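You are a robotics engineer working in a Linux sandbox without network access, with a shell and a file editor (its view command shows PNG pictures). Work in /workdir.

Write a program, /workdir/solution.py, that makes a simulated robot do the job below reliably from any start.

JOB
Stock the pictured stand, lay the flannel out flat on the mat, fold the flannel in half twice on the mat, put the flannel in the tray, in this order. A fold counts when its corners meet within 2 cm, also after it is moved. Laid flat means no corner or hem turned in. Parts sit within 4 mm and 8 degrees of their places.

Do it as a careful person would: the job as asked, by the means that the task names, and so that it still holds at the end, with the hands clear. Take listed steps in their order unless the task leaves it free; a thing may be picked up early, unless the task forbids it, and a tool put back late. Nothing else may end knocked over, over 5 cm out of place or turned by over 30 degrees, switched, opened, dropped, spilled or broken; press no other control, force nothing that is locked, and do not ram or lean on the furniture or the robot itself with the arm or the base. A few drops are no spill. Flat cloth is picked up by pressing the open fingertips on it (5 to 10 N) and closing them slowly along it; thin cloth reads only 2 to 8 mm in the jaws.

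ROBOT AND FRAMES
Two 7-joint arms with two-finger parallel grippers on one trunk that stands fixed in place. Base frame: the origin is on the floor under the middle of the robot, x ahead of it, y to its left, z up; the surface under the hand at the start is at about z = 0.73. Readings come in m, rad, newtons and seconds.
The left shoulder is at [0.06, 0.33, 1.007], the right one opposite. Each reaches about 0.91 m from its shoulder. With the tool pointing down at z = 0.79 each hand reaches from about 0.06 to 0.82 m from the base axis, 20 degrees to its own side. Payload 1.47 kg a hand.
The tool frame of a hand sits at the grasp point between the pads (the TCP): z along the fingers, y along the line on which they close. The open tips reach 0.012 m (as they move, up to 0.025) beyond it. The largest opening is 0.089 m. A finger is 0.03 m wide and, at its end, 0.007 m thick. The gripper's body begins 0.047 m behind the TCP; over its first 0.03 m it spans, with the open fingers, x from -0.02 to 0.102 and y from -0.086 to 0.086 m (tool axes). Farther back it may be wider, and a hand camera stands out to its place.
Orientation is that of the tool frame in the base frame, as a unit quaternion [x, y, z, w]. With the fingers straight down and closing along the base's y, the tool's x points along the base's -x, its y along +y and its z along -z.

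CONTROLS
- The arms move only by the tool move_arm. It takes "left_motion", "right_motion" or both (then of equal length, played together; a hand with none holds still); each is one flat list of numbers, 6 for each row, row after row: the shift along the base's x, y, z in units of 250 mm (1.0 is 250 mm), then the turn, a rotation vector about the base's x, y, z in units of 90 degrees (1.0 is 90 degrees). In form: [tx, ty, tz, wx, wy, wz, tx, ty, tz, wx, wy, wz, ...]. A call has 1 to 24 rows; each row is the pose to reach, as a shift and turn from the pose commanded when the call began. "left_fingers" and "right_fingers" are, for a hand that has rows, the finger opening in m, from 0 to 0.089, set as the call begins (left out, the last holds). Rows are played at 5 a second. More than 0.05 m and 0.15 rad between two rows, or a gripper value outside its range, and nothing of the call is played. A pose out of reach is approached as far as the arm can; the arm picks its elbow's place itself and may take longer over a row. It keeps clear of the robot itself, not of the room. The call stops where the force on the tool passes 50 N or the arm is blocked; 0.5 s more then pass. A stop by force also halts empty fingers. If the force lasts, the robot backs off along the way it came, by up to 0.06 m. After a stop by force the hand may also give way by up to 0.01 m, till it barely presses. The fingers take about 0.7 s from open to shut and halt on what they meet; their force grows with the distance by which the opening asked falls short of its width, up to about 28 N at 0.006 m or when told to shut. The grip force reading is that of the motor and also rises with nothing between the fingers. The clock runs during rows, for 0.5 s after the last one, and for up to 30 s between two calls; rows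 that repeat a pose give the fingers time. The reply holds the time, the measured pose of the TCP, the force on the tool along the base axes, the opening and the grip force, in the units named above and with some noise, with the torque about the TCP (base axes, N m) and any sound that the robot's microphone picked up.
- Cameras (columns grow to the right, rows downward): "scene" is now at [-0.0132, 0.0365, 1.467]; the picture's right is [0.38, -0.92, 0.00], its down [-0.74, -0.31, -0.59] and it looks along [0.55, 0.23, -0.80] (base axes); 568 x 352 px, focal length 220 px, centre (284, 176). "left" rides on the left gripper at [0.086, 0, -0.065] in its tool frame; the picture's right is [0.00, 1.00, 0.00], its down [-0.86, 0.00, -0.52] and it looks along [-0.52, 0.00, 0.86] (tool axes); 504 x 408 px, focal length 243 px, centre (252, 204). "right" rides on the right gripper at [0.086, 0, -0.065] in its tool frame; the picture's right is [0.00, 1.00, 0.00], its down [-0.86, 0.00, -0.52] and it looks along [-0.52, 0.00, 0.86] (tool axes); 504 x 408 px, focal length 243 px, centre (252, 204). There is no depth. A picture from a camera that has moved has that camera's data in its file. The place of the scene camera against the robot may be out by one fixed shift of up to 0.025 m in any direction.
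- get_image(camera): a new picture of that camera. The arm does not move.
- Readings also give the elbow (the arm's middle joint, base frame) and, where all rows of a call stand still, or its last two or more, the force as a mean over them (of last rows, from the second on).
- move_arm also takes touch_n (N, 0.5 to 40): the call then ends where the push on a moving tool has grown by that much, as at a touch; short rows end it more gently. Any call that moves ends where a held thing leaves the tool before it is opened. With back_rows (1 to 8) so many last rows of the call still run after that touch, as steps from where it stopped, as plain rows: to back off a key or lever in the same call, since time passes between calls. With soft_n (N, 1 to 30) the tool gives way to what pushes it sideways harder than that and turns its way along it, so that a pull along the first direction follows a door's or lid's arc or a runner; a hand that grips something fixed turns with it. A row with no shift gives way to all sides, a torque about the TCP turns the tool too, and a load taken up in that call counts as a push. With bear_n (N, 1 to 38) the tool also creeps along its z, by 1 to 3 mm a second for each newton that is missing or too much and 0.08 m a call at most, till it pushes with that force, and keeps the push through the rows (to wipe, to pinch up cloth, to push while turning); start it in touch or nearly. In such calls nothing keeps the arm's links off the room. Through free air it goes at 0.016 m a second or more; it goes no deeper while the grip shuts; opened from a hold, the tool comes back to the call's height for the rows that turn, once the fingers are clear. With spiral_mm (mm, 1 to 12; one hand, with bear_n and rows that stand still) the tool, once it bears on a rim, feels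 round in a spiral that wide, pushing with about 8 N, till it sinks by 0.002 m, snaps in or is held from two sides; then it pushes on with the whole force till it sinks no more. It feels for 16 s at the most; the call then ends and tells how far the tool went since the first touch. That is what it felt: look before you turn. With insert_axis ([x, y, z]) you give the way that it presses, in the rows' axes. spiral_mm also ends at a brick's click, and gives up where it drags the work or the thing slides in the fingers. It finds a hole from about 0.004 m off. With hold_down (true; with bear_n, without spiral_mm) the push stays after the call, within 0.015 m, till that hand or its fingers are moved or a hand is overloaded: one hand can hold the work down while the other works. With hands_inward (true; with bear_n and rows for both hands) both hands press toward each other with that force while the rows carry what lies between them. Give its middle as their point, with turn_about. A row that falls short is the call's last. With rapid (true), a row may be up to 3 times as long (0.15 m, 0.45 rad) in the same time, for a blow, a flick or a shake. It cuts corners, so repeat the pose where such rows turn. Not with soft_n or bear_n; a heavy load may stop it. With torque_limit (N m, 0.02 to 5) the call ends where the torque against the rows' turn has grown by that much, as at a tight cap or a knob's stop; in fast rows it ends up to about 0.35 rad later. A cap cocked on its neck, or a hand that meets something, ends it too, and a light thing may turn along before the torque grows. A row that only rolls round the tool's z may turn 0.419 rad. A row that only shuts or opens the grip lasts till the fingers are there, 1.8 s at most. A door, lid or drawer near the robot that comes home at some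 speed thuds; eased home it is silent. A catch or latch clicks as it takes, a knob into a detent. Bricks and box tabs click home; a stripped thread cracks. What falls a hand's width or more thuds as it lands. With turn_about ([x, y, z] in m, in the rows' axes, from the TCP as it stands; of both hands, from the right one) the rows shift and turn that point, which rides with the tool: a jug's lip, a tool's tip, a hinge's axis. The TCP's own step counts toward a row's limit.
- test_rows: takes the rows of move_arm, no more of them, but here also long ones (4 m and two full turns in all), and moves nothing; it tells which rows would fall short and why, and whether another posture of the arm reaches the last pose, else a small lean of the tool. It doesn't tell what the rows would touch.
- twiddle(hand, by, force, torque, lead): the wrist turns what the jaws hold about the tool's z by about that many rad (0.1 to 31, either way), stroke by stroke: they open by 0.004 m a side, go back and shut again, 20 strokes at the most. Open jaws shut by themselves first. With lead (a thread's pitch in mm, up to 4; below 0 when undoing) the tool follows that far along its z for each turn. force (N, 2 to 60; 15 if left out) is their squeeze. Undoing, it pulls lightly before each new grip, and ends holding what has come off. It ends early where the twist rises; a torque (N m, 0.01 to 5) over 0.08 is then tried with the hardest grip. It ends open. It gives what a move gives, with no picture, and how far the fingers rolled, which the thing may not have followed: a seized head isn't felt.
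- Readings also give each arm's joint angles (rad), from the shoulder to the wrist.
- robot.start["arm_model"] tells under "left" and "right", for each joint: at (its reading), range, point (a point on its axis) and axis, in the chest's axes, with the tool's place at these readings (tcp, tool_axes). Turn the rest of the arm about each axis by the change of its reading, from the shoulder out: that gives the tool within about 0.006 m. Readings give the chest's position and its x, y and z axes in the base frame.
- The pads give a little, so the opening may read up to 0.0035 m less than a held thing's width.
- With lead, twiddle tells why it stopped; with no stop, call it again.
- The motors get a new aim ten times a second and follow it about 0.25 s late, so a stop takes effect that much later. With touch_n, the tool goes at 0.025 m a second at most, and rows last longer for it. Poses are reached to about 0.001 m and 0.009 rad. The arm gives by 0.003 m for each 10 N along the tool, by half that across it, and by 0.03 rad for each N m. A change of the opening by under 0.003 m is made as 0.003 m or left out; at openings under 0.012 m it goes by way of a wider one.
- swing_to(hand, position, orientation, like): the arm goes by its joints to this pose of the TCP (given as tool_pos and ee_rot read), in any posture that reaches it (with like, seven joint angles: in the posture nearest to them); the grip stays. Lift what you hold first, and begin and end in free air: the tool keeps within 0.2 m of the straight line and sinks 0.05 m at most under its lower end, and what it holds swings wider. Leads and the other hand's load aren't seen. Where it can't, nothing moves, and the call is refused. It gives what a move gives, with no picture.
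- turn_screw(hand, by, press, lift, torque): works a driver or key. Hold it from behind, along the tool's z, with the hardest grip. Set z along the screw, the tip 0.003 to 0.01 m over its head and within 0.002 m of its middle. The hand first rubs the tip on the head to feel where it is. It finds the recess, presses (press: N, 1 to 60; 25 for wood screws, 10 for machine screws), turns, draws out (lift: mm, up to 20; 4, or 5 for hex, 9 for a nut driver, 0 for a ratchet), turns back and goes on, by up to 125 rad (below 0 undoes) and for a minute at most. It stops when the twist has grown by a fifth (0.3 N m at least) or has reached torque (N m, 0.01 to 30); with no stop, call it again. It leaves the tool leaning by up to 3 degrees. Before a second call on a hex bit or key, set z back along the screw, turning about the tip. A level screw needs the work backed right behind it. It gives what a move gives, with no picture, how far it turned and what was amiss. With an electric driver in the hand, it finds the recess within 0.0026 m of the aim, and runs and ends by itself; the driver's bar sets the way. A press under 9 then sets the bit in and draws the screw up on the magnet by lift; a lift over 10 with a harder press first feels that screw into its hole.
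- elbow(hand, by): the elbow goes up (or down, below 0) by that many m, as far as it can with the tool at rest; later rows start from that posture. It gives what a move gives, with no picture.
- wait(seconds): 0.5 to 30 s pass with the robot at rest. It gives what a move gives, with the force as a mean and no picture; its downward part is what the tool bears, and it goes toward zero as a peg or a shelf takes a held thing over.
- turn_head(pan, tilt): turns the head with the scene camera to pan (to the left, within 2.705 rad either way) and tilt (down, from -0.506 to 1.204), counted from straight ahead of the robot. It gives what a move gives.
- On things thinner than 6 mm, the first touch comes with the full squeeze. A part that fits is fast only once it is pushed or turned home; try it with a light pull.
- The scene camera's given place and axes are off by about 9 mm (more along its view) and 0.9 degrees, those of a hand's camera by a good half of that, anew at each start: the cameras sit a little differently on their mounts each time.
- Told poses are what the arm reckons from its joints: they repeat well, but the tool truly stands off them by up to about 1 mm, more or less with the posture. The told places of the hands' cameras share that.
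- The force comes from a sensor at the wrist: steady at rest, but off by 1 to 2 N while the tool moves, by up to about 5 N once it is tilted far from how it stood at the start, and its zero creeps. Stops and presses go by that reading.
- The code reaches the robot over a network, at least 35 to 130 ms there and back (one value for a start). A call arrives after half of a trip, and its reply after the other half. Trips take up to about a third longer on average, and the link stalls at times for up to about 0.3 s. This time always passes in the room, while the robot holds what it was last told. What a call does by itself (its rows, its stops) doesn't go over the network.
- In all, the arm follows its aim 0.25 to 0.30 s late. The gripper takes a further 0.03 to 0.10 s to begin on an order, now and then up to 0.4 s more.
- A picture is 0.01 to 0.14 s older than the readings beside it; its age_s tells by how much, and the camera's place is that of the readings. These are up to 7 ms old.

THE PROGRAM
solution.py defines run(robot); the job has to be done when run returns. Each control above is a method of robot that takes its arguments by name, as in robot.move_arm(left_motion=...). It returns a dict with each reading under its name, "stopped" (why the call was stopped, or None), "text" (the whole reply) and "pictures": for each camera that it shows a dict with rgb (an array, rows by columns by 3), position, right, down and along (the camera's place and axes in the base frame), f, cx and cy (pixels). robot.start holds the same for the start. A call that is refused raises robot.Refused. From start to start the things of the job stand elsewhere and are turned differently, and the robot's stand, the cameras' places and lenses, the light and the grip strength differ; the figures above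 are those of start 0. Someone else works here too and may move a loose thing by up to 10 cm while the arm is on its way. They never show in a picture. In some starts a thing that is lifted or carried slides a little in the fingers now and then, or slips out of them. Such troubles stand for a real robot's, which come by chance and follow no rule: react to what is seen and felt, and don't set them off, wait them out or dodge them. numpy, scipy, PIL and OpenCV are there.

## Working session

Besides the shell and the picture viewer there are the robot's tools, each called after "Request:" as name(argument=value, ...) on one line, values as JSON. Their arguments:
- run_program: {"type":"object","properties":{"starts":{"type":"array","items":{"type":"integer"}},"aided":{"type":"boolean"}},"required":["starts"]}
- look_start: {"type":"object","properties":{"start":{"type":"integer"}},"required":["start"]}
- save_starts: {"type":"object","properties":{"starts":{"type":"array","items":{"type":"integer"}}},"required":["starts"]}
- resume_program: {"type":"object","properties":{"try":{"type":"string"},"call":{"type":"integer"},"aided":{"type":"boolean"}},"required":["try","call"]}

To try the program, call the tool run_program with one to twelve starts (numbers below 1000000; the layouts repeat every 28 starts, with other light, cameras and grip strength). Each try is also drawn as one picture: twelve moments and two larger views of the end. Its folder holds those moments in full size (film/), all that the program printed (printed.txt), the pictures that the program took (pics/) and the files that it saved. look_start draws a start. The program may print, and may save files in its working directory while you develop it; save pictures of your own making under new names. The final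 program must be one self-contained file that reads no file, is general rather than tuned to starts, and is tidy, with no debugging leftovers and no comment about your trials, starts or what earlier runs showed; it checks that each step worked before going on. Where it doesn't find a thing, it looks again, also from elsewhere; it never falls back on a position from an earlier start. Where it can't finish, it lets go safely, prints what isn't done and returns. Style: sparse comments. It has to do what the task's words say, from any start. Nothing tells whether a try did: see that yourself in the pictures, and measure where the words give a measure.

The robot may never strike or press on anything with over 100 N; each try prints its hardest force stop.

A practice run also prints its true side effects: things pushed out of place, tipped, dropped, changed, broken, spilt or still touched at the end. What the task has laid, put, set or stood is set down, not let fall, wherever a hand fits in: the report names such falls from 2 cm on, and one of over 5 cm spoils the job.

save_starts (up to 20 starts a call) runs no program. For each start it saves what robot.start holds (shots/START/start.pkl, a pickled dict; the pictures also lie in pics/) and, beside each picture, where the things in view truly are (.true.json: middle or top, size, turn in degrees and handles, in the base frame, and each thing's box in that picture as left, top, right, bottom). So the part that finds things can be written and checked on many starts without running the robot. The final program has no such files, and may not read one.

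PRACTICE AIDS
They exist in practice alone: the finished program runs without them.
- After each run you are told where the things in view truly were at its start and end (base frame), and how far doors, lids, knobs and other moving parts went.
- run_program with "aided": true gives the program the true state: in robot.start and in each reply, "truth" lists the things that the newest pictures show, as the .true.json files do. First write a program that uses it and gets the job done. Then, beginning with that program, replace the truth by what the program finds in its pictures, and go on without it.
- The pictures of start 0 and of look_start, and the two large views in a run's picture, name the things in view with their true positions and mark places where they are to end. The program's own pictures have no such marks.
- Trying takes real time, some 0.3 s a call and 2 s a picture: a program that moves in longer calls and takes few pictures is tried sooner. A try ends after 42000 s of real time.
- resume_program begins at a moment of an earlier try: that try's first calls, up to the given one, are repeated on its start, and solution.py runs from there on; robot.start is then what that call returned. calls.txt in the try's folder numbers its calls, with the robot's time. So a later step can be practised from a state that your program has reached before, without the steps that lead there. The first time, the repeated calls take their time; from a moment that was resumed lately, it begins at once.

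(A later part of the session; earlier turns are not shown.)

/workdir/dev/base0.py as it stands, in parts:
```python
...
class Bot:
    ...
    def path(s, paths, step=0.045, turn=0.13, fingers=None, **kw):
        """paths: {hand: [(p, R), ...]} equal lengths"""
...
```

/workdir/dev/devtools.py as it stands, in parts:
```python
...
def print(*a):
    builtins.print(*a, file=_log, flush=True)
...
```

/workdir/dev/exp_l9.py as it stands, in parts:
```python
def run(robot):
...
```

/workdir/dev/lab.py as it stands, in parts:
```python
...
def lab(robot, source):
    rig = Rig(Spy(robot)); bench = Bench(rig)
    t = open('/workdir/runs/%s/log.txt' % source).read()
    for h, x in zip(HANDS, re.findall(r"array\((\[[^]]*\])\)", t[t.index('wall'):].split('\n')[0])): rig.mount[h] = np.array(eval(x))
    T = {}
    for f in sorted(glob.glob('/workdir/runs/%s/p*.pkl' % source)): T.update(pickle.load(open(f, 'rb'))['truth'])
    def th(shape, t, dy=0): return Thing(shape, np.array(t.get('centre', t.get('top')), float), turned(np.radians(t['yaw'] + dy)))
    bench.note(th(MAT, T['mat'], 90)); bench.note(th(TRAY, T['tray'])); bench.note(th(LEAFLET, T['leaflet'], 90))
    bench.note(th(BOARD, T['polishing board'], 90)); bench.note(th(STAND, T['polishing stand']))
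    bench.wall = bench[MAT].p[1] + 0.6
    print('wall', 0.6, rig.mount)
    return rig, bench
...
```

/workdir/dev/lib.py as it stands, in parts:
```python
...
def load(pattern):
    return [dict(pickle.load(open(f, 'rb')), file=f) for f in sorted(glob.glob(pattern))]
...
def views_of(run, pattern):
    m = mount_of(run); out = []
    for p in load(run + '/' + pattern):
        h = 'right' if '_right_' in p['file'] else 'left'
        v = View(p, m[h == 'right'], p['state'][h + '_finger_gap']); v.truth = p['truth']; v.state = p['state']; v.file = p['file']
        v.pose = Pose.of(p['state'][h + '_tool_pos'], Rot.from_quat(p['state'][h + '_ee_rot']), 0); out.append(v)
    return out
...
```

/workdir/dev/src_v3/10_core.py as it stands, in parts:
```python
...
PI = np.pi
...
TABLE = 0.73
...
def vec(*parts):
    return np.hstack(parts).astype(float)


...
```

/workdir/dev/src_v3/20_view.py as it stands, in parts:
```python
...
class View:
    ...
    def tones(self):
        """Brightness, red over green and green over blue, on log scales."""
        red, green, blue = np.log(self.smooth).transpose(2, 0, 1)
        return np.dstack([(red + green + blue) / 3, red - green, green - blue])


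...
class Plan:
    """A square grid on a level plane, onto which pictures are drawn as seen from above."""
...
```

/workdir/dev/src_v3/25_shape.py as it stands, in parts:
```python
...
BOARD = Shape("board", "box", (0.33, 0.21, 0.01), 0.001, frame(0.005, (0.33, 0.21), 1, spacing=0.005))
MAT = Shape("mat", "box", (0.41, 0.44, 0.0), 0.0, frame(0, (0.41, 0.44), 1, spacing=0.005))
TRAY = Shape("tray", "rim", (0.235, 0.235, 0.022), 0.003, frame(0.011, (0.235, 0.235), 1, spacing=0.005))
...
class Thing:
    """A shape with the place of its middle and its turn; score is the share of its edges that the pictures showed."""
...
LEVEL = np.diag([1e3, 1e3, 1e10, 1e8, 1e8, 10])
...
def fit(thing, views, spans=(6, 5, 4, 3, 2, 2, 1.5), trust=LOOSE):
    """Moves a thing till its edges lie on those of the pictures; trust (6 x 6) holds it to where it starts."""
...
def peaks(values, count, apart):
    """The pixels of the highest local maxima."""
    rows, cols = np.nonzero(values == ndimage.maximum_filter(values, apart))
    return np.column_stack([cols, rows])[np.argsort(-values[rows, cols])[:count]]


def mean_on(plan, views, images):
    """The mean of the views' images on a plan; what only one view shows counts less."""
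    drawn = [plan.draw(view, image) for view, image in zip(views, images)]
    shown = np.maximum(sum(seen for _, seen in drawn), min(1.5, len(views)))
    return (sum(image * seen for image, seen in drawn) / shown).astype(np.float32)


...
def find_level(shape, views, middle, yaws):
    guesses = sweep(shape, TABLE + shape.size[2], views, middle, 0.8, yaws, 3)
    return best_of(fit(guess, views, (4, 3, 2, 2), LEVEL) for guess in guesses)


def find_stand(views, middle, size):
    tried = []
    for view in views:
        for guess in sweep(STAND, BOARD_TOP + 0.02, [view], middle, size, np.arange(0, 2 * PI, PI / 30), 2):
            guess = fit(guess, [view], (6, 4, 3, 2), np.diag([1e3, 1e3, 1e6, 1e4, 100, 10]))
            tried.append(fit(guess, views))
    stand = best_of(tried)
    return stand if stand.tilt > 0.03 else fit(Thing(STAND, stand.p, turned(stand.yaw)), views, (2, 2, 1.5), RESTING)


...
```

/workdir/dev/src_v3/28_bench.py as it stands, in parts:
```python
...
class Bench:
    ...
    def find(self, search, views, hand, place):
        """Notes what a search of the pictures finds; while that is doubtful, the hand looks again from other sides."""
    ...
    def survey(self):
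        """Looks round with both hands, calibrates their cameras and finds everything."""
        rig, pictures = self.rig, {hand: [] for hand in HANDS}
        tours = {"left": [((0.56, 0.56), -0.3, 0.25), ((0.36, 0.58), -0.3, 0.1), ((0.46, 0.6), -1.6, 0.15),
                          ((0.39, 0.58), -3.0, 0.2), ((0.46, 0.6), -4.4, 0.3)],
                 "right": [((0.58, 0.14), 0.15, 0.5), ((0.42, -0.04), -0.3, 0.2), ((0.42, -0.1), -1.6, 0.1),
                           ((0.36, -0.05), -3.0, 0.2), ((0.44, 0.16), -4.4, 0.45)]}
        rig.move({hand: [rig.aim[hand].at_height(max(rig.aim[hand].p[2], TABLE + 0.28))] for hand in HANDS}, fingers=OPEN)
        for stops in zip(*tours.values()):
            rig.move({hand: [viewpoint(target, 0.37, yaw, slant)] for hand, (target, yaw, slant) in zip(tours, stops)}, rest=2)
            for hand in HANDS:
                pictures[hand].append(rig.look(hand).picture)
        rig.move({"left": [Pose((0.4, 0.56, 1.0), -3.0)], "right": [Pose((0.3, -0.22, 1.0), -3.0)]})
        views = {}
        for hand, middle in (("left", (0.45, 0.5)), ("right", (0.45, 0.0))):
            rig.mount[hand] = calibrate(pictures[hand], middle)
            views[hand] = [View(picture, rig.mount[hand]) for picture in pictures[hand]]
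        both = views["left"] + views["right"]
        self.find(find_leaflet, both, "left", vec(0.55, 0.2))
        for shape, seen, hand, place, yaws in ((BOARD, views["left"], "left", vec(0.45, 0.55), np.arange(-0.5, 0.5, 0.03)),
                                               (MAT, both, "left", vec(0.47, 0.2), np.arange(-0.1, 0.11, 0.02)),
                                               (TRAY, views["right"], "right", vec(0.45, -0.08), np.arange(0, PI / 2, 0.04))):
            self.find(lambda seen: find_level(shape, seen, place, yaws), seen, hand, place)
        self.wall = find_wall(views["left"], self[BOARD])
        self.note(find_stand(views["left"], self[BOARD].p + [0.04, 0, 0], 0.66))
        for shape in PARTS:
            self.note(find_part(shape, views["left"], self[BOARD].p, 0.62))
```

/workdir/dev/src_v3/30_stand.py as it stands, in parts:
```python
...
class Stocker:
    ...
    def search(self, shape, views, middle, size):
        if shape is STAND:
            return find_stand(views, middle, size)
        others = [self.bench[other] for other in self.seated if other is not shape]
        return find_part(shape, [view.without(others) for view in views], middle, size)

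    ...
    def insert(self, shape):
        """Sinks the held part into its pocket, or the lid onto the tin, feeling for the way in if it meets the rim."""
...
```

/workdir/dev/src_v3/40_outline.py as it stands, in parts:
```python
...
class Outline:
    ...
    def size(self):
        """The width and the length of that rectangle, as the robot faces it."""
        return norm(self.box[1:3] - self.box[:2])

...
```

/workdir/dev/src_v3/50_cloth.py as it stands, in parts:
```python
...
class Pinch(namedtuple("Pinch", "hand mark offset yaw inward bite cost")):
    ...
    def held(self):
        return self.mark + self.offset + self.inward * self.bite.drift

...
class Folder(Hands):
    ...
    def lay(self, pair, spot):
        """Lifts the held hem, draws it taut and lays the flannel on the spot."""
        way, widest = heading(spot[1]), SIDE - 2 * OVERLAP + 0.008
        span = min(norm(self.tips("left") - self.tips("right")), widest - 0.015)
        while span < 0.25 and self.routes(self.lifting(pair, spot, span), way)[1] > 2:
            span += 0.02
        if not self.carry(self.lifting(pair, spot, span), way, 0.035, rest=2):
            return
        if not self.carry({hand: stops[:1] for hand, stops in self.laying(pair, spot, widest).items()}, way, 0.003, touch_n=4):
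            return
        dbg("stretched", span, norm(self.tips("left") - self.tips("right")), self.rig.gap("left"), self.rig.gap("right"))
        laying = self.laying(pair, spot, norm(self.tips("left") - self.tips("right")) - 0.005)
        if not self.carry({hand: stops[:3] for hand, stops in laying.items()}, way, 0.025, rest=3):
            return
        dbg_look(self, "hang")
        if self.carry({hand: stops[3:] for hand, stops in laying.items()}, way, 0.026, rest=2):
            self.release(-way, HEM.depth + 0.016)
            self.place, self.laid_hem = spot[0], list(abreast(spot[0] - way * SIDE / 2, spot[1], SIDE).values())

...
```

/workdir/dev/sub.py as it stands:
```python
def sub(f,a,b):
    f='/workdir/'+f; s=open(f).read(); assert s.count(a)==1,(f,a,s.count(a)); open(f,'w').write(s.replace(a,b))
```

View /workdir/view/a.png

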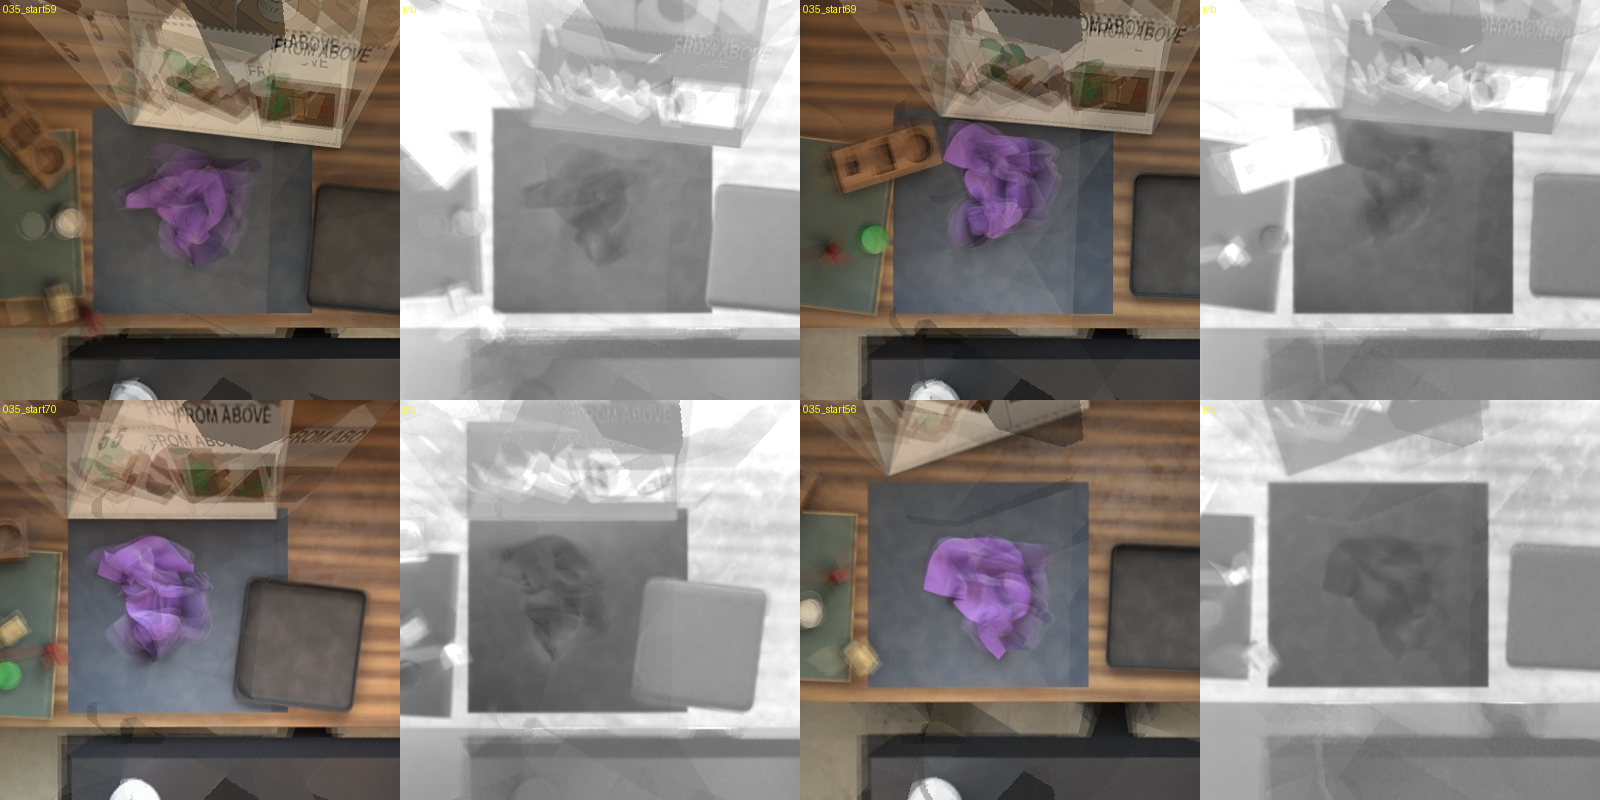

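```bash
cd /workdir; cat dev/sub.py; python3 - <<'E'
import sys; sys.path.insert(0,'dev')
from sub import sub
sub('src/25_shape.py','''def find_stand(views, middle, size):''','''def find_mat(views):
    """The mat lies square to the table and is cooler in colour than the wood round it."""
    plan = Plan((0.47, 0.2), 0.9, 0.003)
    warmth = mean_on(plan, views, [view.tones[..., 1:].sum(2) for view in views])
    inner, middle, outer = (cv2.boxFilter(warmth, -1, tuple(round(side / plan.cell) + band for side in MAT.size[1::-1]), normalize=False)
                            for band in (-8, 0, 8))
    place = plan.place(peaks(outer - 2 * middle + inner, 1, 3)[0])
    return fit(Thing(MAT, vec(place, TABLE), Rot.identity()), views, (4, 3, 2, 2), LEVEL)


def find_stand(views, middle, size):''')
sub('src/28_bench.py','''        for shape, seen, hand, place, yaws in ((BOARD, views["left"], "left", vec(0.45, 0.55), np.arange(-0.5, 0.5, 0.03)),
                                               (MAT, both, "left", vec(0.47, 0.2), np.arange(-0.1, 0.11, 0.02)),
                                               (TRAY, views["right"], "right", vec(0.45, -0.08), np.arange(0, PI / 2, 0.04))):
            self.find(lambda seen: find_level(shape, seen, place, yaws), seen, hand, place)
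''','''        self.find(find_mat, both, "left", vec(0.47, 0.2))
        for shape, hand, place, yaws in ((BOARD, "left", vec(0.45, 0.55), np.arange(-0.5, 0.5, 0.03)),
                                         (TRAY, "right", vec(0.45, -0.08), np.arange(0, PI / 2, 0.04))):
            self.find(lambda seen: find_level(shape, seen, place, yaws), views[hand], hand, place)
''')
E
cat > dev/t_mat.py <<'E'
import sys; sys.path.insert(0,'/workdir/dev')
from lib import *
seen=set()
for r in sorted(glob.glob('runs/0[0-3]*'))[::-1]:
    s=int(r.split('start')[1].split('_')[0])
    if len(glob.glob(r+'/p0*_survey.pkl'))<10: continue
    try: vs=views_of(r,'p0*_survey.pkl')
    except Exception as e: continue
    T={}
    for v in vs: T.update(v.truth)
    if 'mat' not in T: continue
    m=find_mat(vs); t=T['mat']; print(s, s%28, '%.2f'%m.score, ((m.p-t.get('centre',t.get('top')))*1000).round(1)[:2], '%.1f'%np.degrees(m.yaw), t['yaw'], end=' | ')
E
python3 dev/t_mat.py
```

```text
def sub(f,a,b):
    f='/workdir/'+f; s=open(f).read(); assert s.count(a)==1,(f,a,s.count(a)); open(f,'w').write(s.replace(a,b))
74 18 0.72 [0.2 0.2] -0.2 -90.0 | 70 14 0.61 [0.6 0.2] 0.1 -90.0 | 69 13 0.72 [-1.4 -0.5] -0.1 -90.0 | 67 11 0.83 [ 0.2 -0.3] -0.0 -90.0 | 66 10 0.78 [-0.5  0.6] -0.1 -90.0 | 65 9 0.70 [-1.   0.8] 0.0 -90.0 | 64 8 0.81 [-0.1  0. ] -0.0 -90.0 | 61 5 0.80 [-0.5 -0. ] -0.0 -90.0 | 60 4 0.78 [-0.1  0.4] -0.1 -90.0 | 59 3 0.67 [-0.8  0.6] 0.1 -90.0 | 57 1 0.71 [ 0.1 -0.5] 0.1 -90.0 | 56 0 0.83 [ 1.5 -0.9] 0.0 -90.0 | 7 7 0.79 [ 0.7 -0.5] 0.2 -90.0 | 60 4 0.78 [-0.   0.4] -0.1 -90.0 | 6 6 0.78 [ 1.7 -0.3] -0.0 -90.0 | 3 3 0.67 [-0.8 -0.4] 0.1 -90.0 | 23 23 0.78 [-1.2  0.2] -0.1 -90.0 | 22 22 0.45 [-0.4  1.2] 0.1 -90.0 | 20 20 0.90 [-0.5  0.5] 0.0 -90.0 | 2 2 0.72 [-0.1 -0.8] -0.1 -90.0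 | 14 14 0.56 [-0.6  0.3] 0.1 -90.0 | 10 10 0.82 [-0.6 -0. ] -0.1 -90.0 | 1 1 0.72 [0.7 0.1] -0.1 -90.0 | 0 0 0.90 [0.5 1.5] 0.1 -90.0 | 89 5 0.79 [0.2 1.2] 0.2 -90.0 | 60 4 0.80 [-0.   0.3] -0.1 -90.0 | 30 2 0.74 [ 0.1 -0.6] -0.0 -90.0 | 265 13 0.63 [0.6 0.3] 0.2 -90.0 | 263 11 0.81 [ 0.9 -1.1] -0.2 -90.0 | 260 8 0.77 [-0.7 -0.3] 0.0 -90.0 | 256 4 0.72 [-1.1 -0.4] -0.2 -90.0 | 222 26 0.77 [1.  0.4] -0.1 -90.0 | 183 15 0.83 [ 0.3 -0.9] -0.1 -90.0 | 147 7 0.87 [-0.3 -0.3] -0.1 -90.0 | 118 6 0.78 [ 0.8 -0.4] -0.1 -90.0 | 0 0 0.90 [0.5 1.4] 0.1 -90.0 | 7 7 0.80 [ 0.6 -0.5] 0.2 -90.0 | 4 4 0.74 [1.1 0.1] -0.0 -90.0 | 13 13 0.65 [0. 0.] 0.2 -90.0 | 11 11 0.78 [-1.  -0.1] -0.1 -90.0 | 1 1 0.71 [0.7 0.1] -0.1 -90.0 | 0 0 0.91 [0.4 1.5] 0.1 -90.0 | 
```

```bash
cd /workdir; cat > dev/hist.py <<'E'
"""hist.py run...: one line per step: what was held, result"""
import sys,re
for r in sys.argv[1:]:
    print('==',r); held=[]; gaps=[]; out=''
    for l in open('/workdir/runs/%s/log.txt'%r):
        if l.startswith('near'): last=l.split()[1][0]+':'+re.search(r'c\d\[.*',l).group(0).replace(' ','')
        elif l.startswith('choose'): held.append('%s/%s'%(l.split()[1],''.join('FR'['False' in x] for x in re.findall(r'(True|False)',l)))); last=''
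        elif l.startswith('pinch'): held.append((globals().get('last') or '')+' g'+','.join('%.1f'%(1000*float(x)) for x in re.findall(r'0\.\d+',l))); last=''
        elif l.startswith('stretched'): held.append('s%.0f'%(1000*float(l.split()[2])))
        elif l.startswith('outline'):
            m=re.search(r'uneven ([\d.]+).*open ([\d.]+) top [\d.]+ (.*)own (.*)',l)
            out='u%.0f o%s %sz%s'%(float(m.group(1)),m.group(2),m.group(3),[int(c.split(',')[2]) for c in m.group(4).split()]) if m else l[:40].strip()
        elif l.startswith('STEP'): print(' ',' '.join(held),'=>',out,l.split('->')[1].strip()); held=[]
        elif l.startswith(('!!','The ','Neither')): held.append('['+l.strip()[:50]+']')
E
python3 dev/hist.py 035_start{56,57,59,60,61,64,65,66,67,69,70,74}
```

```text
== 035_start56
  3.63/FF r:c0[-4,-1,1] g2.7 l:c3[-1,-1,2] g3.3 s251 => u96 o0.71  z[1, 7, 1, 1] 0 t=313
  2.06/FF r:c0[10,-6,1] g3.3 l:c3[-2,1,1] g2.7 s267 => u73 o0.77  z[1, 29, 1, 1] 0 t=388
  1.89/FF l:c2[0,-1,1] g2.7 r:c1[-2,-12,29] g10.8 s295 => u3 o0.99  z[1, 5, 11, 12] 1 t=460
   g2.7,2.7 => u167 o0.51 PAIRS 5 7 z[2, 6, 1, 1] 2 t=509
   g3.9,2.7 => u236 o0.29 PAIRS 3 18 z[1, 2, 4, 3] 0 t=560
   g2.1 => u228 o0.31  z[6, 2, 8, 1] 0 t=589
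   g3.9 => u285 o0.19  z[24, 34, 11, 55] 0 t=622
  4.95/FF l:c2[0,2,11] g2.7 r:c1[97,15,31] g3.6 s308 => u132 o0.6  z[6, 23, 1, 9] 0 t=692
  1.77/FF r:c1[91,26,23] g2.4 l:c2[-2,1,1] g2.4 s319 => u92 o0.72  z[1, 7, 1, 9] 0 t=750
  1.41/FF r:c0[3,18,1] g9.6 l:c3[-1,0,8] g2.1 s308 => u24 o0.95  z[19, 3, 1, 4] 0 t=820
  0.76/FF r:c1[-1,3,3] g2.7 l:c2[-2,-2,1] g2.7 s319 => u2 o0.98  z[10, 12, 12, 7] 1 t=896
   g2.7,2.7 => u167 o0.52 PAIRS 11 21 z[8, 19, 1, 1] 2 t=945
   g3.9,3.3 => u239 o0.28 PAIRS 17 27 z[9, 1, 4, 1] 0 t=998
== 035_start57
  2.35/RF r:c0[4,-1,9] g2.1 l:c3[-5,1,1] g4.0 s317 => u82 o0.84  z[1, 7, 1, 9] 0 t=331
  1.53/FF r:c0[-2,1,1] g2.7 l:c1[2,0,7] g2.7 s311 => u8 o1.0  z[10, 10, 9, 1] 1 t=402
   g2.7,2.7 => u172 o0.49 PAIRS 5 6 z[5, 1, 1, 3] 2 t=452
   g4.0,6.3 => u248 o0.26 ALL 13 z[1, 1, 2, 5] 3 t=505
   g4.4,6.1 => u248 o0.27 ALL 8 z[5, 6, 7, 10] 4 t=562
== 035_start59
  2.37/RF r:c0[0,4,5] g2.0 l:c3[-10,-4,1] g3.6 s317 => u130 o0.79  z[1, 7, 1, -57] 0 t=377
  2.12/FF r:c0[0,1,1] g2.8 l:c1[0,1,7] g2.8 s310 => u9 o1.0  z[11, 10, 1, 16] 1 t=451
   g2.8,2.8 => u171 o0.49 PAIRS 8 24 z[9, 1, 1, 18] 2 t=499
   g3.6,2.5 => u238 o0.29 PAIRS 32 38 z[1, 1, 11, 15] 0 t=547
   g2.0 => u234 o0.29  z[1, 6, 1, 15] 0 t=576
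  3.23/FF r:c3[77,33,15] g5.9 l:c0[-3,-2,1] g3.9 s218 => u239 o0.42  z[7, 5, 1, 1] 0 t=645
   g4.8 => u255 o0.23  z[14, 38, 1, 1] 0 t=680
  3.09/FF l:c0[2,-1,14] g2.5 r:c3[11,50,1] g4.5 s304 => u243 o0.35  z[6, 13, 9, 1] 0 t=761
  4.32/FF r:c0[1,0,6] g3.1 l:c1[-22,-57,14] g7.3 s198 => u111 o0.68  z[22, 2, 1, 17] 0 t=836
  3.65/FF r:c0[6,0,22] g2.0 l:c3[-13,2,17] g2.8 s311 => u39 o0.96  z[4, 1, 1, 1] 0 t=911
  6.75/  g2.0 => u274 o0.21 PAIRS 20 59 z[3, 1, 23, 6] 0 t=941
   g2.8 => u241 o0.27  z[1, 17, 40, 26] 0 t=973
== 035_start60
  3.42/FF r:c0[-3,-1,1] g1.9 l:c3[-2,0,2] g2.9 => u283 o0.21 PAIRS 14 50 z[4, 1, 7, 1] 0 t=344
  10.06/  g6.0 => u248 o0.25  z[1, 1, 1, 1] 0 t=374
  6.70/FF l:c1[-20,32,1] g3.1 r:c0[89,76,1] g4.3 s253 => u172 o0.56  z[2, 14, 8, 23] 0 t=451
  3.09/FF l:c2[-1,0,8] g2.9 r:c3[-5,-4,23] g2.4 s279 => u31 o0.94  z[1, 12, 1, 1] 0 t=520
  2.00/FF l:c1[2,-1,12] g3.1 r:c0[2,3,1] g2.9 s315 => u17 o0.98  z[10, 5, 4, 24] 0 t=594
  0.23/FF r:c0[2,-1,10] g1.9 l:c1[4,6,5] g2.4 s316 => u16 o0.99  z[3, 1, 4, 24] 0 t=662
  1.14/FF r:c0[0,2,3] g1.9 l:c1[0,1,1] g1.9 s309 => u15 o0.99  z[9, 1, 4, 24] 1 t=735
   g2.4,0.0  g2.4 => u180 o0.53 PAIRS 38 48 z[9, 13, 1, 27] 2 t=800
   g2.9,9.1 => u245 o0.3 PAIRS 28 31 z[1, 1, 1, 22] 0 t=850
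   g1.9 => u223 o0.32  z[1, 10, 11, 32] 0 t=879
  4.14/FF l:c0[-16,-8,1] g1.9 r:c3[61,27,32] g2.9 s211 => u103 o0.71  z[3, 1, 1, 1] 0 t=944
== 035_start61
  2.61/RR r:c2[2,-1,1] g2.9 l:c0[3,9,7] g2.1 s319 => u206 o0.48  z[5, 1, 1, 7] 0 t=344
  4.99/FF l:c0[1,4,5] g2.5 r:c1[-13,-11,1] g2.9 s300 => u3 o0.99  z[4, 16, 1, 1] 1 t=418
   g2.9,0.0  g2.9 => u169 o0.49 PAIRS 9 23 z[1, 19, 2, 1] 2 t=485
   g4.0,2.5 => u236 o0.3 PAIRS 13 26 z[1, 1, 1, 1] 0 t=539
   g2.1 => u271 o0.32  z[1, 3, 1, 20] 0 t=570
  4.81/FF r:c2[76,-10,1] g2.5 l:c1[-16,-4,4] g2.5 s247 => u270 o0.46  z[1, 28, 15, 1] 0 t=647
   g2.1 => u249 o0.26  z[1, 1, 1, 1] 0 t=680
  4.13/FF r:c1[84,-32,1] g2.9 l:c3[-30,-62,1] g10.8 s317 => u200 o0.47  z[1, 21, 1, 1] 0 t=755
  2.18/FF l:c3[-1,1,1] g2.9 r:c0[0,1,1] g2.9 s315 => u197 o0.58  z[30, 9, 1, 13] 0 t=832
  2.17/FF l:c3[4,0,13] g2.1 r:c0[-9,13,17] g4.0 s319 => u181 o0.58  z[1, 4, 13, 12] 0 t=908
  2.47/FF l:c3[-2,15,12] g2.5 r:c0[0,-4,1] g2.9 s295 => u9 o0.98  z[1, 11, 1, 17] 1 t=979
== 035_start64
  2.22/RF r:c0[6,-3,16] g2.1 l:c3[-3,1,3] g3.1 s316 => u64 o0.8  z[1, 3, 1, 1] 0 t=360
  2.76/FF l:c1[-1,0,3] g2.9 => u64 o0.82  z[1, 1, 1, 1] 0 t=394
  3.28/FF r:c0[1,0,1] g2.9 l:c1[2,0,1] g3.6 s313 => u11 o0.98  z[10, 10, 3, 2] 1 t=464
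   g2.9,2.9 => u172 o0.51 PAIRS 9 13 z[13, 5, 1, 6] 2 t=512
   g3.6,2.3 => u239 o0.3 ALL 84 z[1, 1, 1, 2] 0 t=560
   g2.1 => u241 o0.28  z[1, 1, 1, 29] 0 t=590
   g1.3 => u272 o0.22 PAIRS 27 40 z[1, 1, 22, 5] 0 t=628
  4.51/FF l:c0[-8,-15,1] g3.1 r:c1[24,41,1] g2.9 s212 => u160 o0.54  z[24, 37, 1, 1] 0 t=690
  2.49/FF r:c1[37,12,37] g3.1 l:c0[8,-15,25] g4.4 s263 => u148 o0.61  z[21, 19, 1, 1] 0 t=754
  3.06/FF r:c1[72,8,19] g7.5 l:c0[8,11,20] g3.9 s276 => u90 o0.73  z[4, 7, 1, 1] 0 t=823
  1.74/FF r:c2[-1,6,1] g10.4 l:c3[-1,-1,1] g2.9 s256 => u18 o0.96  z[16, 1, 3, 14] 0 t=896
  1.35/FF r:c2[3,-3,3] g2.9 l:c3[0,-4,15] g2.3 s306 => u15 o0.97  z[16, 1, 7, 17] 1 t=968
== 035_start65
  [!! 102 ['press_lid', 'stock'] ['heard: snap', 'sto] 2.17/RF r:c0[-8,8,15] g6.3 l:c3[-7,5,2] g7.6 s298 => u166 o0.51  z[49, 4, 1, 1] 0 t=340
  2.91/FF r:c1[1,4,4] g2.7 l:c2[-14,7,1] g12.0 s303 => u37 o0.9  z[1, 16, 3, 21] 0 t=405
  1.99/FF r:c1[9,0,16] g4.0 l:c0[2,0,1] g2.7 s314 => u37 o0.9  z[6, 7, 3, 1] 0 t=475
  1.85/FF l:c1[1,-1,7] g2.7 r:c2[3,33,3] g2.7 s306 => u60 o0.9  z[6, 6, 1, 1] 0 t=552
  1.12/FF l:c0[4,0,6] g2.1 r:c1[3,2,6] g3.2 s315 => u20 o0.94  z[8, 17, 1, 1] 0 t=614
  1.93/FF r:c2[-5,-1,1] g2.7 l:c3[1,-1,1] g2.7 s281 => u13 o0.98  z[1, 1, 4, 17] 1 t=689
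   g2.3,2.1 => u194 o0.49 PAIRS 22 35 z[8, 3, 4, 1] 2 t=739
   g3.6,2.3 => u234 o0.32 PAIRS 23 51 z[7, 2, 1, 2] 0 t=792
   g2.1 => u219 o0.36  z[10, 27, 1, 1] 0 t=822
  2.95/FF l:c1[35,4,27] g3.6 r:c2[-17,16,1] g3.6 s241 => u91 o0.71  z[10, 17, 1, 1] 0 t=896
  1.62/FF r:c1[24,-33,17] g4.8 l:c0[1,-47,9] g2.7 s312 => u50 o0.84  z[7, 25, 1, 1] 0 t=966
== 035_start66
  6.39/  g2.4 => u300 o0.16 PAIRS 41 54 z[2, 1, 1, 1] 0 t=337
  5.73/FF l:c3[-1,-51,1] g2.9 r:c1[-18,13,1] g3.3 s318 => u183 o0.59  z[16, 1, 3, 1] 0 t=426
  2.72/FF r:c1[48,16,1] g3.3 l:c0[4,1,16] g1.5 s317 => u151 o0.65  z[1, 21, 36, 11] 0 t=497
  2.55/RF r:c1[48,36,21] g3.5 l:c0[2,-2,1] g2.9 s318 => u152 o0.56  z[5, 15, 1, 11] 0 t=561
   g2.0 => u273 o0.21 PAIRS 31 48 z[1, 1, 1, 3] 0 t=592
  6.92/  g6.8 => u259 o0.23 PAIRS 39 57 z[15, 1, 5, 18] 0 t=624
  3.87/RF l:c0[6,3,15] g2.9 r:c1[-14,60,1] g3.3 s307 => u311 o0.3  z[8, 1, 3, 25] 0 t=706
  4.16/RF l:c2[19,28,3] g0.0 l:c1[-31,3,1] g2.4 r:c1[62,63,1] g0.0 [!! 502 ['travel', 'hover'] ['right hand out of rea] [!! 503 ['let_go', 'run'] ['right hand out of reach] [!! 505 ['travel', 'park'] ['right hand out of reac] => u235 o0.3 PAIRS 14 52 z[12, 1, 13, 22] 0 t=799
  4.56/RF l:c0[3,6,12] g3.3 [!! 538 ['travel', 'hover'] ['right hand out of rea] [!! 539 ['let_go', 'run'] ['right hand out of reach] => u234 o0.3 PAIRS 19 59 z[12, 1, 11, 23] 0 t=843
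  r:c3[159,67,46] g11.2 => u276 o0.2  z[5, 6, 1, 33] 0 t=874
  3.85/RF l:c0[3,4,5] g3.3 r:c2[46,17,1] g2.9 s319 => u191 o0.43  z[1, 1, 8, 1] 0 t=963
== 035_start67
  5.70/  g2.7 => u279 o0.18  z[1, 1, 1, 1] 0 t=318
  5.34/FF l:c2[-1,0,1] g2.4 => u262 o0.22  z[-9, 1, 1, 1] 0 t=353
  6.10/FF l:c3[-23,-3,1] g2.7 => u254 o0.25  z[-14, 1, 1, 1] 0 t=394
  5.90/FF r:c1[16,64,1] g4.0 l:c3[-11,8,1] g4.0 s314 => u210 o0.54  z[1, 1, 13, -74] 0 t=474
   g0.0  g0.0  g2.7 => u239 o0.29  z[6, 1, 23, 7] 0 t=537
  6.00/FF l:c3[2,1,7] g3.2 r:c1[26,99,1] g2.7 s319 => u175 o0.48  z[2, 19, 14, 15] 0 t=610
  1.61/FF l:c3[-6,-5,15] g2.7 r:c1[59,65,20] g3.6 s319 => u165 o0.51  z[2, 15, 15, 14] 0 t=686
  2.47/FF l:c3[-2,6,14] g11.2 r:c1[76,48,16] g3.2 s319 => u166 o0.52  z[2, 10, 16, 7] 0 t=758
  2.64/FF l:c3[-2,2,7] g2.7 r:c1[63,57,10] g4.0 s319 => u168 o0.53  z[2, 18, 16, 18] 0 t=825
   g3.6 => u262 o0.24  z[1, 1, 37, 1] 0 t=861
  3.31/FF l:c0[4,-16,1] g6.8 r:c1[-2,34,1] g3.2 s239 => u82 o0.75  z[20, 9, 4, 7] 0 t=935
== 035_start69
  [The stand is not fully stocked: the block was not ] 3.15/FF r:c0[12,-2,15] g1.6 l:c3[0,0,1] g2.7 s317 => u13 o0.98  z[1, 5, 1, 1] 0 t=476
  0.68/FF l:c2[0,2,1] g2.4 r:c1[1,2,5] g2.7 s313 => u4 o0.98  z[1, 1, 10, 12] 1 t=548
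   g2.7,2.0 => u182 o0.51 PAIRS 11 12 z[2, 4, 1, 1] 2 t=602
   g3.2,2.4 => u240 o0.28 PAIRS 9 36 z[3, 11, 2, 1] 0 t=653
   g2.0 => u240 o0.27  z[2, 7, 12, 29] 0 t=684
  3.51/FF l:c1[-1,3,7] g2.7 r:c0[81,-8,2] g9.2 [!! 465 ['carry', 'lay'] ['right hand out of reach,] [!! 466 ['carry', 'let_go'] ['right hand out of rea] => u272 o0.21  z[17, 9, 15, 1] 0 t=737
   g6.4 => u270 o0.2 PAIRS 18 40 z[4, 9, 11, 1] 0 t=775
  3.09/FF l:c1[0,1,9] g2.4 r:c3[1,0,1] g2.0 s318 => u189 o0.43  z[1, 27, 15, 23] 0 t=844
  4.55/  g2.4 => u232 o0.31  z[1, 18, 36, 1] 0 t=876
  6.07/FF r:c0[-6,12,1] g3.2 l:c3[83,56,1] g4.8 s239 => u171 o0.49  z[11, 2, 17, 1] 0 t=958
== 035_start70
  3.54/FF r:c0[3,-2,5] g2.4 l:c3[0,-1,2] g2.4 s317 => u94 o0.74  z[14, 6, 1, 2] 0 t=359
  1.60/FF r:c0[8,0,14] g2.8 l:c1[0,1,6] g2.8 s319 => u4 o0.98  z[6, 9, 10, 4] 1 t=433
   g2.8,2.8 => u170 o0.49  z[5, 1, 1, 7] 2 t=483
   g3.8,3.8 => u247 o0.26 ALL 23 z[1, 1, 1, 14] 3 t=538
   g4.9,3.8 => u246 o0.27 ALL 25 z[5, 5, 6, 14] 4 t=600
== 035_start74
  2.82/FF r:c0[0,-1,1] g12.5 l:c3[1,5,4] g3.2 s268 => u86 o0.72  z[1, 4, 1, 37] 0 t=318
  2.07/FF r:c0[7,-8,1] g3.2 l:c1[-1,1,4] g3.2 s306 => u33 o0.92  z[11, 15, 1, 1] 0 t=391
  1.23/FF l:c2[0,-1,1] g3.2 r:c3[1,2,1] g3.2 s311 => u1 o0.99  z[1, 3, 9, 8] 1 t=468
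   g2.8,0.8 => u191 o0.48 PAIRS 12 35 z[3, 1, 1, 11] 0 t=527
   g3.6 => u273 o0.21 PAIRS 27 41 z[2, 1, 1, 1] 0 t=562
   g6.0 => u267 o0.21 PAIRS 36 44 z[1, 1, 11, 7] 0 t=598
  3.02/FF r:c0[-13,-2,1] g3.6 l:c3[-39,-74,5] g3.6 s317 => u189 o0.46  z[17, 1, 15, 1] 0 t=680
  2.91/RF r:c0[5,7,17] g2.4 l:c1[-13,7,1] g2.8 s317 => u10 o0.97  z[4, 17, 1, 16] 1 t=746
   g2.8,1.3 => u173 o0.51 PAIRS 13 51 z[2, 1, 2, 15] 2 t=797
   g3.2,2.8 => u239 o0.29 PAIRS 24 46 z[2, 13, 12, 12] 0 t=852
   g2.4 => u228 o0.31  z[1, 1, 14, 14] 0 t=881
  3.33/FF r:c3[68,6,14] g3.2 l:c0[-6,-2,1] g2.8 s249 => u97 o0.68  z[17, 17, 24, 8] 0 t=949
```

```bash
cd /workdir; cat dev/exp_l2.py; cut -c1-210 runs/021_start7/log.txt | tail -22; ls runs/021_start7/*.pkl | wc -l
```

```text
def close(f, pair, tag, watch=False):
    rig, bench, hands = f.rig, f.bench, sorted(pair); bite = pair[hands[0]].bite
    for h in hands[::-1]: bench.travel(h, pair[h].pose(TABLE + .035), fingers=bite.gap)
    rig.move({h: [pair[h].pose(TABLE + bite.top + .002)] for h in hands}, step=.012, rest=1)
    rig.stay(hands, 8, bear_n=6); snap(rig, tag + 'press', hands)
    for k, opening in enumerate(np.linspace(bite.gap, .012, 5)[1:]):
        rig.move({h: [rig.aim[h].moved(vec(pair[h].drift / 4, 0))] for h in hands}, fingers=opening, bear_n=6)
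        if watch and k in (1, 2): snap(rig, tag + 'close%d' % k, hands)
    rig.stay(hands, 1, fingers=0); snap(rig, tag + 'shut', hands)
    f.holding = dict(pair)

def smooth(f, way, back, widest, height, tag, force=3, steps=5):
    rig = f.rig; hands = sorted(f.holding)
    anchors = {h: f.tips(h)[:2] - back * way for h in hands}; yaws = {h: rig.aim[h].yaw for h in hands}
    def pose(h, gap, z):
        side = -np.sign(left_of(heading(yaws[h])) @ way)
        return Pose.by_point(vec(anchors[h], z), yaws[h], way * min(.2, height / (gap + .007)), (0, side * (gap / 2 + .0035), tip_reach(gap)))
    def level(h, gap):
        side = -np.sign(left_of(heading(yaws[h])) @ way)
        return rig.aim[h].point((0, side * (gap / 2 + .0035), tip_reach(gap)))[2]
    rig.stay(hands, 2, fingers=.028); f.holding = {}
    shift(rig, .03 * UP, hands, step=.015)
    rig.move({h: [pose(h, .012, TABLE + z) for z in (.04, height)] for h in hands}, step=.02, fingers=.012, rest=1)
    rig.stay(hands, 7, bear_n=force); snap(rig, tag + 'pin', hands)
    gaps = np.linspace(.012, widest, steps + 1)
    for k, (a, b) in enumerate(zip(gaps, gaps[1:])):
        rig.move({h: [pose(h, b, level(h, a))] for h in hands}, fingers=b, bear_n=force)
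        if k in (1, 2, steps - 1): snap(rig, tag + 'sm%d' % min(k, 3), hands)
    shift(rig, .05 * UP, hands, step=.02, rest=1); snap(rig, tag + 'up', hands)

def fold(f, c, t, bite, drag, overlaps, tag, watch=False):
    way = unit(t[0] + t[1] - c[0] - c[1]); al = unit(c[1] - c[0])
    pair = {'left': Pinch.across('left', c[0], al, way, bite, 0, overlaps[0]), 'right': Pinch.across('right', c[1], -al, way, bite, 0, overlaps[1])}
    close(f, pair, tag, watch)
    ends = {'left': t[0] - drag * way, 'right': t[1] - drag * way}
    f.carry({h: s[:-4] for h, s in f.folding(pair, ends, way, drag).items()}, way, .025, rest=2); snap(f.rig, tag + 'high')
    return pair, way, al

def land(f, pair, way, al, t, tag):
    ends = dict(zip(HANDS, t))
    excess = ((pair["right"].corner - pair["left"].corner) - (ends["right"] - ends["left"])) @ al
    ends = {h: ends[h] - s * al * excess / 2 for h, s in zip(HANDS, (1, -1))}
    f.carry({h: s[-4:-1] for h, s in f.folding(pair, ends, way, 0).items()}, way, .015, rest=2); snap(f.rig, tag + 'over')

def iron(f, places, way, tag):
    rig = f.rig
    rig.move({h: [Pose.by_point(vec(p - way * a, TABLE + up), rig.aim[h].yaw) for a, up in ((.02, .04), (.02, .02), (.008, .006))] for h, p in places.items()}, step=.012, rest=1, fingers=0)
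    rig.stay(HANDS, 9, bear_n=6); snap(rig, tag + 'iron')
    shift(rig, .05 * UP, rest=2, step=.02); snap(rig, tag + 'ironed')

def run(robot):
    rig, bench = lab(robot, '019_start7'); f = Folder(bench)
    o1, o2, d2, t2, ir = {21: ((.012, .012), (.012, .012), .036, .02, True), 22: ((.045, .045), (.028, .012), .036, .02, False)}[RUN]
    c = corners()[:, :2]      # 0 far right, 1 near right, 2 near left, 3 far left
    pair, way, al = fold(f, c[[0, 1]], c[[3, 2]], SINGLE, .17, o1, 'a')
    land(f, pair, way, al, corners()[[3, 2], :2], 'a')
    smooth(f, way, .045, .072, .005, 'a')
    if ir: iron(f, {'left': corners()[0, :2] + .012 * al, 'right': corners()[1, :2] - .012 * al}, way, 'a')
    c = corners()[:, :2]; bench.park('right')
    o = Outline(bench.view_of('left', (c[0] + c[1]) / 2 - .08 * way, .36, -PI / 2, .12), (c[0] + c[1]) / 2, .9, .004); b = o.box; print(o.size, b)
    bite = DOUBLE._replace(depth=d2, gap=d2 + .012, tilt=t2)
    pair, way, al = fold(f, b[[0, 1]], b[[3, 2]], bite, 0, o2, 'b', True)
    land(f, pair, way, al, b[[3, 2]] + corners()[3, :2] - c[3], 'b')
    smooth(f, way, .052, .084, .009, 'b')
asm1    t257 l [585.3 247.9   4.4] F2.8 Mx-0.04 g35.9 | r [273.9 256.8   5.1] F3.0 Mx0.03 g35.9 top 0.743 own 592,305,11 271,304,13 260,314,1 594,302,3
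asm2    t258 l [585.2 254.    4. ] F2.6 Mx-0.04 g48.1 | r [274.4 262.2   4.8] F2.1 Mx0.02 g48.1 top 0.743 own 592,304,11 271,303,13 261,314,1 594,302,3
asm3    t260 l [586.2 266.1   5. ] F1.7 Mx-0.03 g72.9 | r [274.5 274.7   5.4] F1.6 Mx0.03 g72.5 top 0.74 own 594,305,4 268,314,7 262,318,1 596,302,3
aup     t262 l [586.  266.4  54.4] F0.0 Mx0.04 g72.5 | r [275.1 274.4  54.7] F0.3 Mx-0.06 g72.5 top 0.742 own 593,305,10 270,311,11 262,318,1 595,302,3
airon   t266 l [582.2 297.    0.8] F4.5 Mx0.02 g0.0 | r [282.3 304.1   1.2] F4.5 Mx-0.02 g0.0 top 0.739 own 595,305,1 267,315,8 263,319,1 597,301,0
aironed t268 l [581.  296.8  47.3] F0.4 Mx0.03 g0.0 | r [281.8 302.8  46.6] F0.5 Mx-0.04 g0.0 top 0.742 own 594,306,7 267,314,11 262,319,1 596,301,2
[0.1706 0.3461] [[0.2571 0.3191]
 [0.2511 0.1486]
 [0.5971 0.1365]
 [0.6031 0.307 ]]
!! 59 ['close', 'fold'] ["left hand out of reach, approached as far as the arm can: row 2 (row 2: the arm would meet the robot's body; short by 0.007 m and 0.0 rad)"]
bpress  t294 l [268.9 307.4   7.1] F0.0 Mx0.00 g48.1 | r [263.9 161.    0.9] F0.7 Mx0.06 g47.7 top 0.742 own 594,306,7 267,314,11 262,319,1 596,301,2
bclose1 t298 l [278.1 306.6   5.7] F0.2 Mx0.03 g30.0 | r [273.3 161.3   0.5] F5.1 Mx0.11 g30.4 top 0.742 own 594,305,7 268,314,12 262,319,1 596,300,2
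bclose2 t299 l [282.8 306.5   3. ] F0.3 Mx0.02 g19.9 | r [277.9 161.5   0.8] F6.2 Mx0.07 g20.8 op 0.742 own 594,305,7 276,313,8 267,320,1 596,300,2
bshut   t306 l [290.3 304.8   4.6] F6.2 Mx0.02 g1.7 | r [283.1 162.4   0.9] F5.4 Mx0.03 g3.2 op 0.747 own 594,304,7 291,311,10 264,318,3 596,299,2
bhigh   t310 l [490.7 298.7  89.4] F0.2 Mx0.03 g1.7 | r [486.  149.7  86.2] F0.1 Mx-0.03 g2.1 top 0.829 own 594,303,7 491,305,96 362,197,6 597,298,2
bover   t313 l [571.8 293.1  12.9] F0.9 Mx0.01 g1.7 | r [565.9 147.1  13.2] F0.2 Mx-0.00 g2.1 top 0.769 own 603,300,5 573,299,20 412,198,20 604,295,4
bpin    t319 l [530.5 294.1   4.7] F1.2 Mx0.09 g11.5 | r [524.8 149.5   5.8] F1.6 Mx0.00 g11.5 top 0.768 own 605,300,4 553,296,27 411,200,23 606,294,3
bsm1    t322 l [542.6 293.9   7.5] F3.5 Mx0.15 g40.7 | r [537.3 148.1   8.3] F3.2 Mx-0.07 g40.7 top 0.768 own 603,300,7 586,297,21 409,199,22 604,294,5
bsm2    t324 l [550.2 294.1   7.9] F1.6 Mx0.03 g54.8 | r [544.9 146.9   8.2] F2.7 Mx-0.06 g55.2 top 0.768 own 602,300,7 592,281,5 411,200,22 604,295,3
bsm3    t327 l [565.3 293.2   7.7] F2.8 Mx0.12 g84.4 | r [559.1 147.7   8.6] F3.0 Mx-0.15 g84.0 top 0.767 own 610,297,2 613,297,2 412,203,24 611,291,1
bup     t329 l [565.1 293.1  56.8] F0.1 Mx0.00 g84.0 | r [559.5 147.7  58.3] F0.0 Mx0.01 g83.6 top 0.766 own 610,297,2 613,297,2 411,203,23 611,291,1
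45
```

```bash
cd /workdir; cat > dev/zt.py <<'E'
import sys,glob,pickle,numpy as np
r,a,b=sys.argv[1],float(sys.argv[2]),float(sys.argv[3])
for f in sorted(glob.glob('/workdir/runs/%s/p*.pkl'%r),key=lambda f:int(f.split('/p')[-1].split('_')[0])):
    p=pickle.load(open(f,'rb')); t=p['state']['t']
    if a<=t<=b and 'flannel' in p['truth']:
        T=p['truth']['flannel']; print('%.0f'%t,f.split('/')[-1][:-4],T['lies_open'],' '.join('%d,%d,%d'%tuple(np.round((np.array(c)-[0,0,.73])*1000)) for c in T['own_corners']))
print(T)
E
python3 dev/zt.py 035_start57 395 455; python3 dev/zt.py 035_start59 370 500 | head -30;  python3 dev/zt.py 035_start70 425 490 | head -12
```

```text
402 p272_left_view_of 1.0 281,49,10 283,382,10 613,377,9 608,50,1
414 p279_left_take_both 1.0 281,49,10 283,382,10 613,377,9 608,50,1
414 p280_right_take_both 1.0 281,49,10 283,382,10 613,377,9 608,50,1
428 p287_left_dbgshut 0.92 282,67,10 283,368,10 614,365,9 610,68,1
428 p288_right_dbgshut 0.92 282,67,10 283,368,10 614,365,9 610,68,1
435 p291_left_dbghigh 0.12 293,-39,37 290,-13,40 619,-13,40 610,-19,45
435 p292_right_dbghigh 0.11 290,-39,37 290,-14,40 618,-13,40 610,-20,45
440 p295_left_dbgdown 0.48 282,73,5 283,77,1 618,75,1 614,73,3
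440 p296_right_dbgdown 0.48 282,73,5 283,77,1 618,75,1 614,73,3
452 p303_left_view_of 0.49 282,73,5 283,77,1 618,75,1 614,73,3
{'name': 'flannel', 'centre': [0.452, 0.151, 0.732], 'corners': [[0.286, 0.239, 0.742], [0.282, 0.073, 0.735], [0.618, 0.075, 0.731], [0.615, 0.237, 0.74]], 'top_z': 0.745, 'own_corners': [[0.282, 0.073, 0.735], [0.283, 0.077, 0.731], [0.618, 0.075, 0.731], [0.614, 0.073, 0.733]], 'lies_open': 0.49}
375 p272_left_view_of 0.79 228,46,1 520,159,7 373,426,1 214,342,-57
377 p275_left_view_of 0.79 228,46,1 520,159,7 373,426,1 214,342,-57
385 p280_right_take_tip 0.79 228,46,1 520,159,7 373,426,1 214,342,-57
399 p288_right_dbgshut 0.78 222,72,2 520,159,7 373,426,1 214,342,-60
404 p292_left_take_tip 0.77 221,71,20 520,159,7 374,426,1 214,343,-61
422 p302_left_dbgshut 0.76 221,71,20 509,181,6 374,426,1 214,343,-61
433 p307_left_dbghang 0.07 634,46,313 634,380,312 633,376,5 633,56,21
433 p308_right_dbghang 0.07 634,46,313 634,380,312 628,375,5 634,57,22
451 p317_left_view_of 1.0 221,47,11 220,379,10 554,380,1 542,60,16
463 p324_left_take_both 1.0 221,47,11 220,379,10 554,380,1 542,60,16
463 p325_right_take_both 1.0 221,47,11 220,379,10 554,380,1 542,60,16
476 p332_left_dbgshut 0.9 218,64,10 220,363,8 555,363,1 542,74,16
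476 p333_right_dbgshut 0.9 218,64,10 220,363,8 555,363,1 542,74,16
482 p336_left_dbghigh 0.1 227,-41,38 223,-13,39 555,-30,37 538,-46,48
482 p337_right_dbghigh 0.1 226,-36,38 224,-9,40 556,-25,37 539,-43,48
488 p340_left_dbgdown 0.48 218,74,8 219,75,1 556,74,1 542,83,17
488 p341_right_dbgdown 0.48 218,74,8 219,75,1 556,74,1 542,83,17
499 p348_left_view_of 0.49 218,74,9 219,75,1 556,74,1 542,83,18
{'name': 'flannel', 'centre': [0.387, 0.151, 0.732], 'corners': [[0.222, 0.239, 0.739], [0.218, 0.074, 0.739], [0.556, 0.074, 0.731], [0.555, 0.236, 0.741]], 'top_z': 0.748, 'own_corners': [[0.218, 0.074, 0.739], [0.219, 0.075, 0.731], [0.556, 0.074, 0.731], [0.542, 0.083, 0.748]], 'lies_open': 0.49}
431 p290_left_view_of 0.98 237,128,6 235,460,9 567,468,10 564,138,4
433 p293_left_view_of 0.98 237,128,6 235,460,9 567,468,10 564,138,4
445 p300_left_take_both 0.98 237,128,6 235,460,9 567,468,10 564,138,4
445 p301_right_take_both 0.98 237,128,6 235,460,9 567,468,10 564,138,4
458 p308_left_dbgshut 0.89 236,147,7 236,447,8 569,453,10 565,155,4
458 p309_right_dbgshut 0.89 236,147,7 236,447,8 569,453,10 565,155,4
466 p312_left_dbghigh 0.1 238,37,38 245,68,42 570,72,45 561,33,40
466 p313_right_dbghigh 0.09 238,31,38 244,62,41 571,64,43 561,28,41
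471 p316_left_dbgdown 0.48 235,148,5 304,215,1 575,151,1 563,149,7
471 p317_right_dbgdown 0.48 235,148,5 304,215,1 575,151,1 563,149,7
483 p324_left_view_of 0.49 235,148,5 304,215,1 575,151,1 563,149,7
{'name': 'flannel', 'centre': [0.405, 0.228, 0.732], 'corners': [[0.238, 0.314, 0.742], [0.235, 0.148, 0.735], [0.575, 0.151, 0.731], [0.569, 0.312, 0.741]], 'top_z': 0.742, 'own_corners': [[0.235, 0.148, 0.735], [0.304, 0.215, 0.731], [0.575, 0.151, 0.731], [0.563, 0.149, 0.737]], 'lies_open': 0.49}
```

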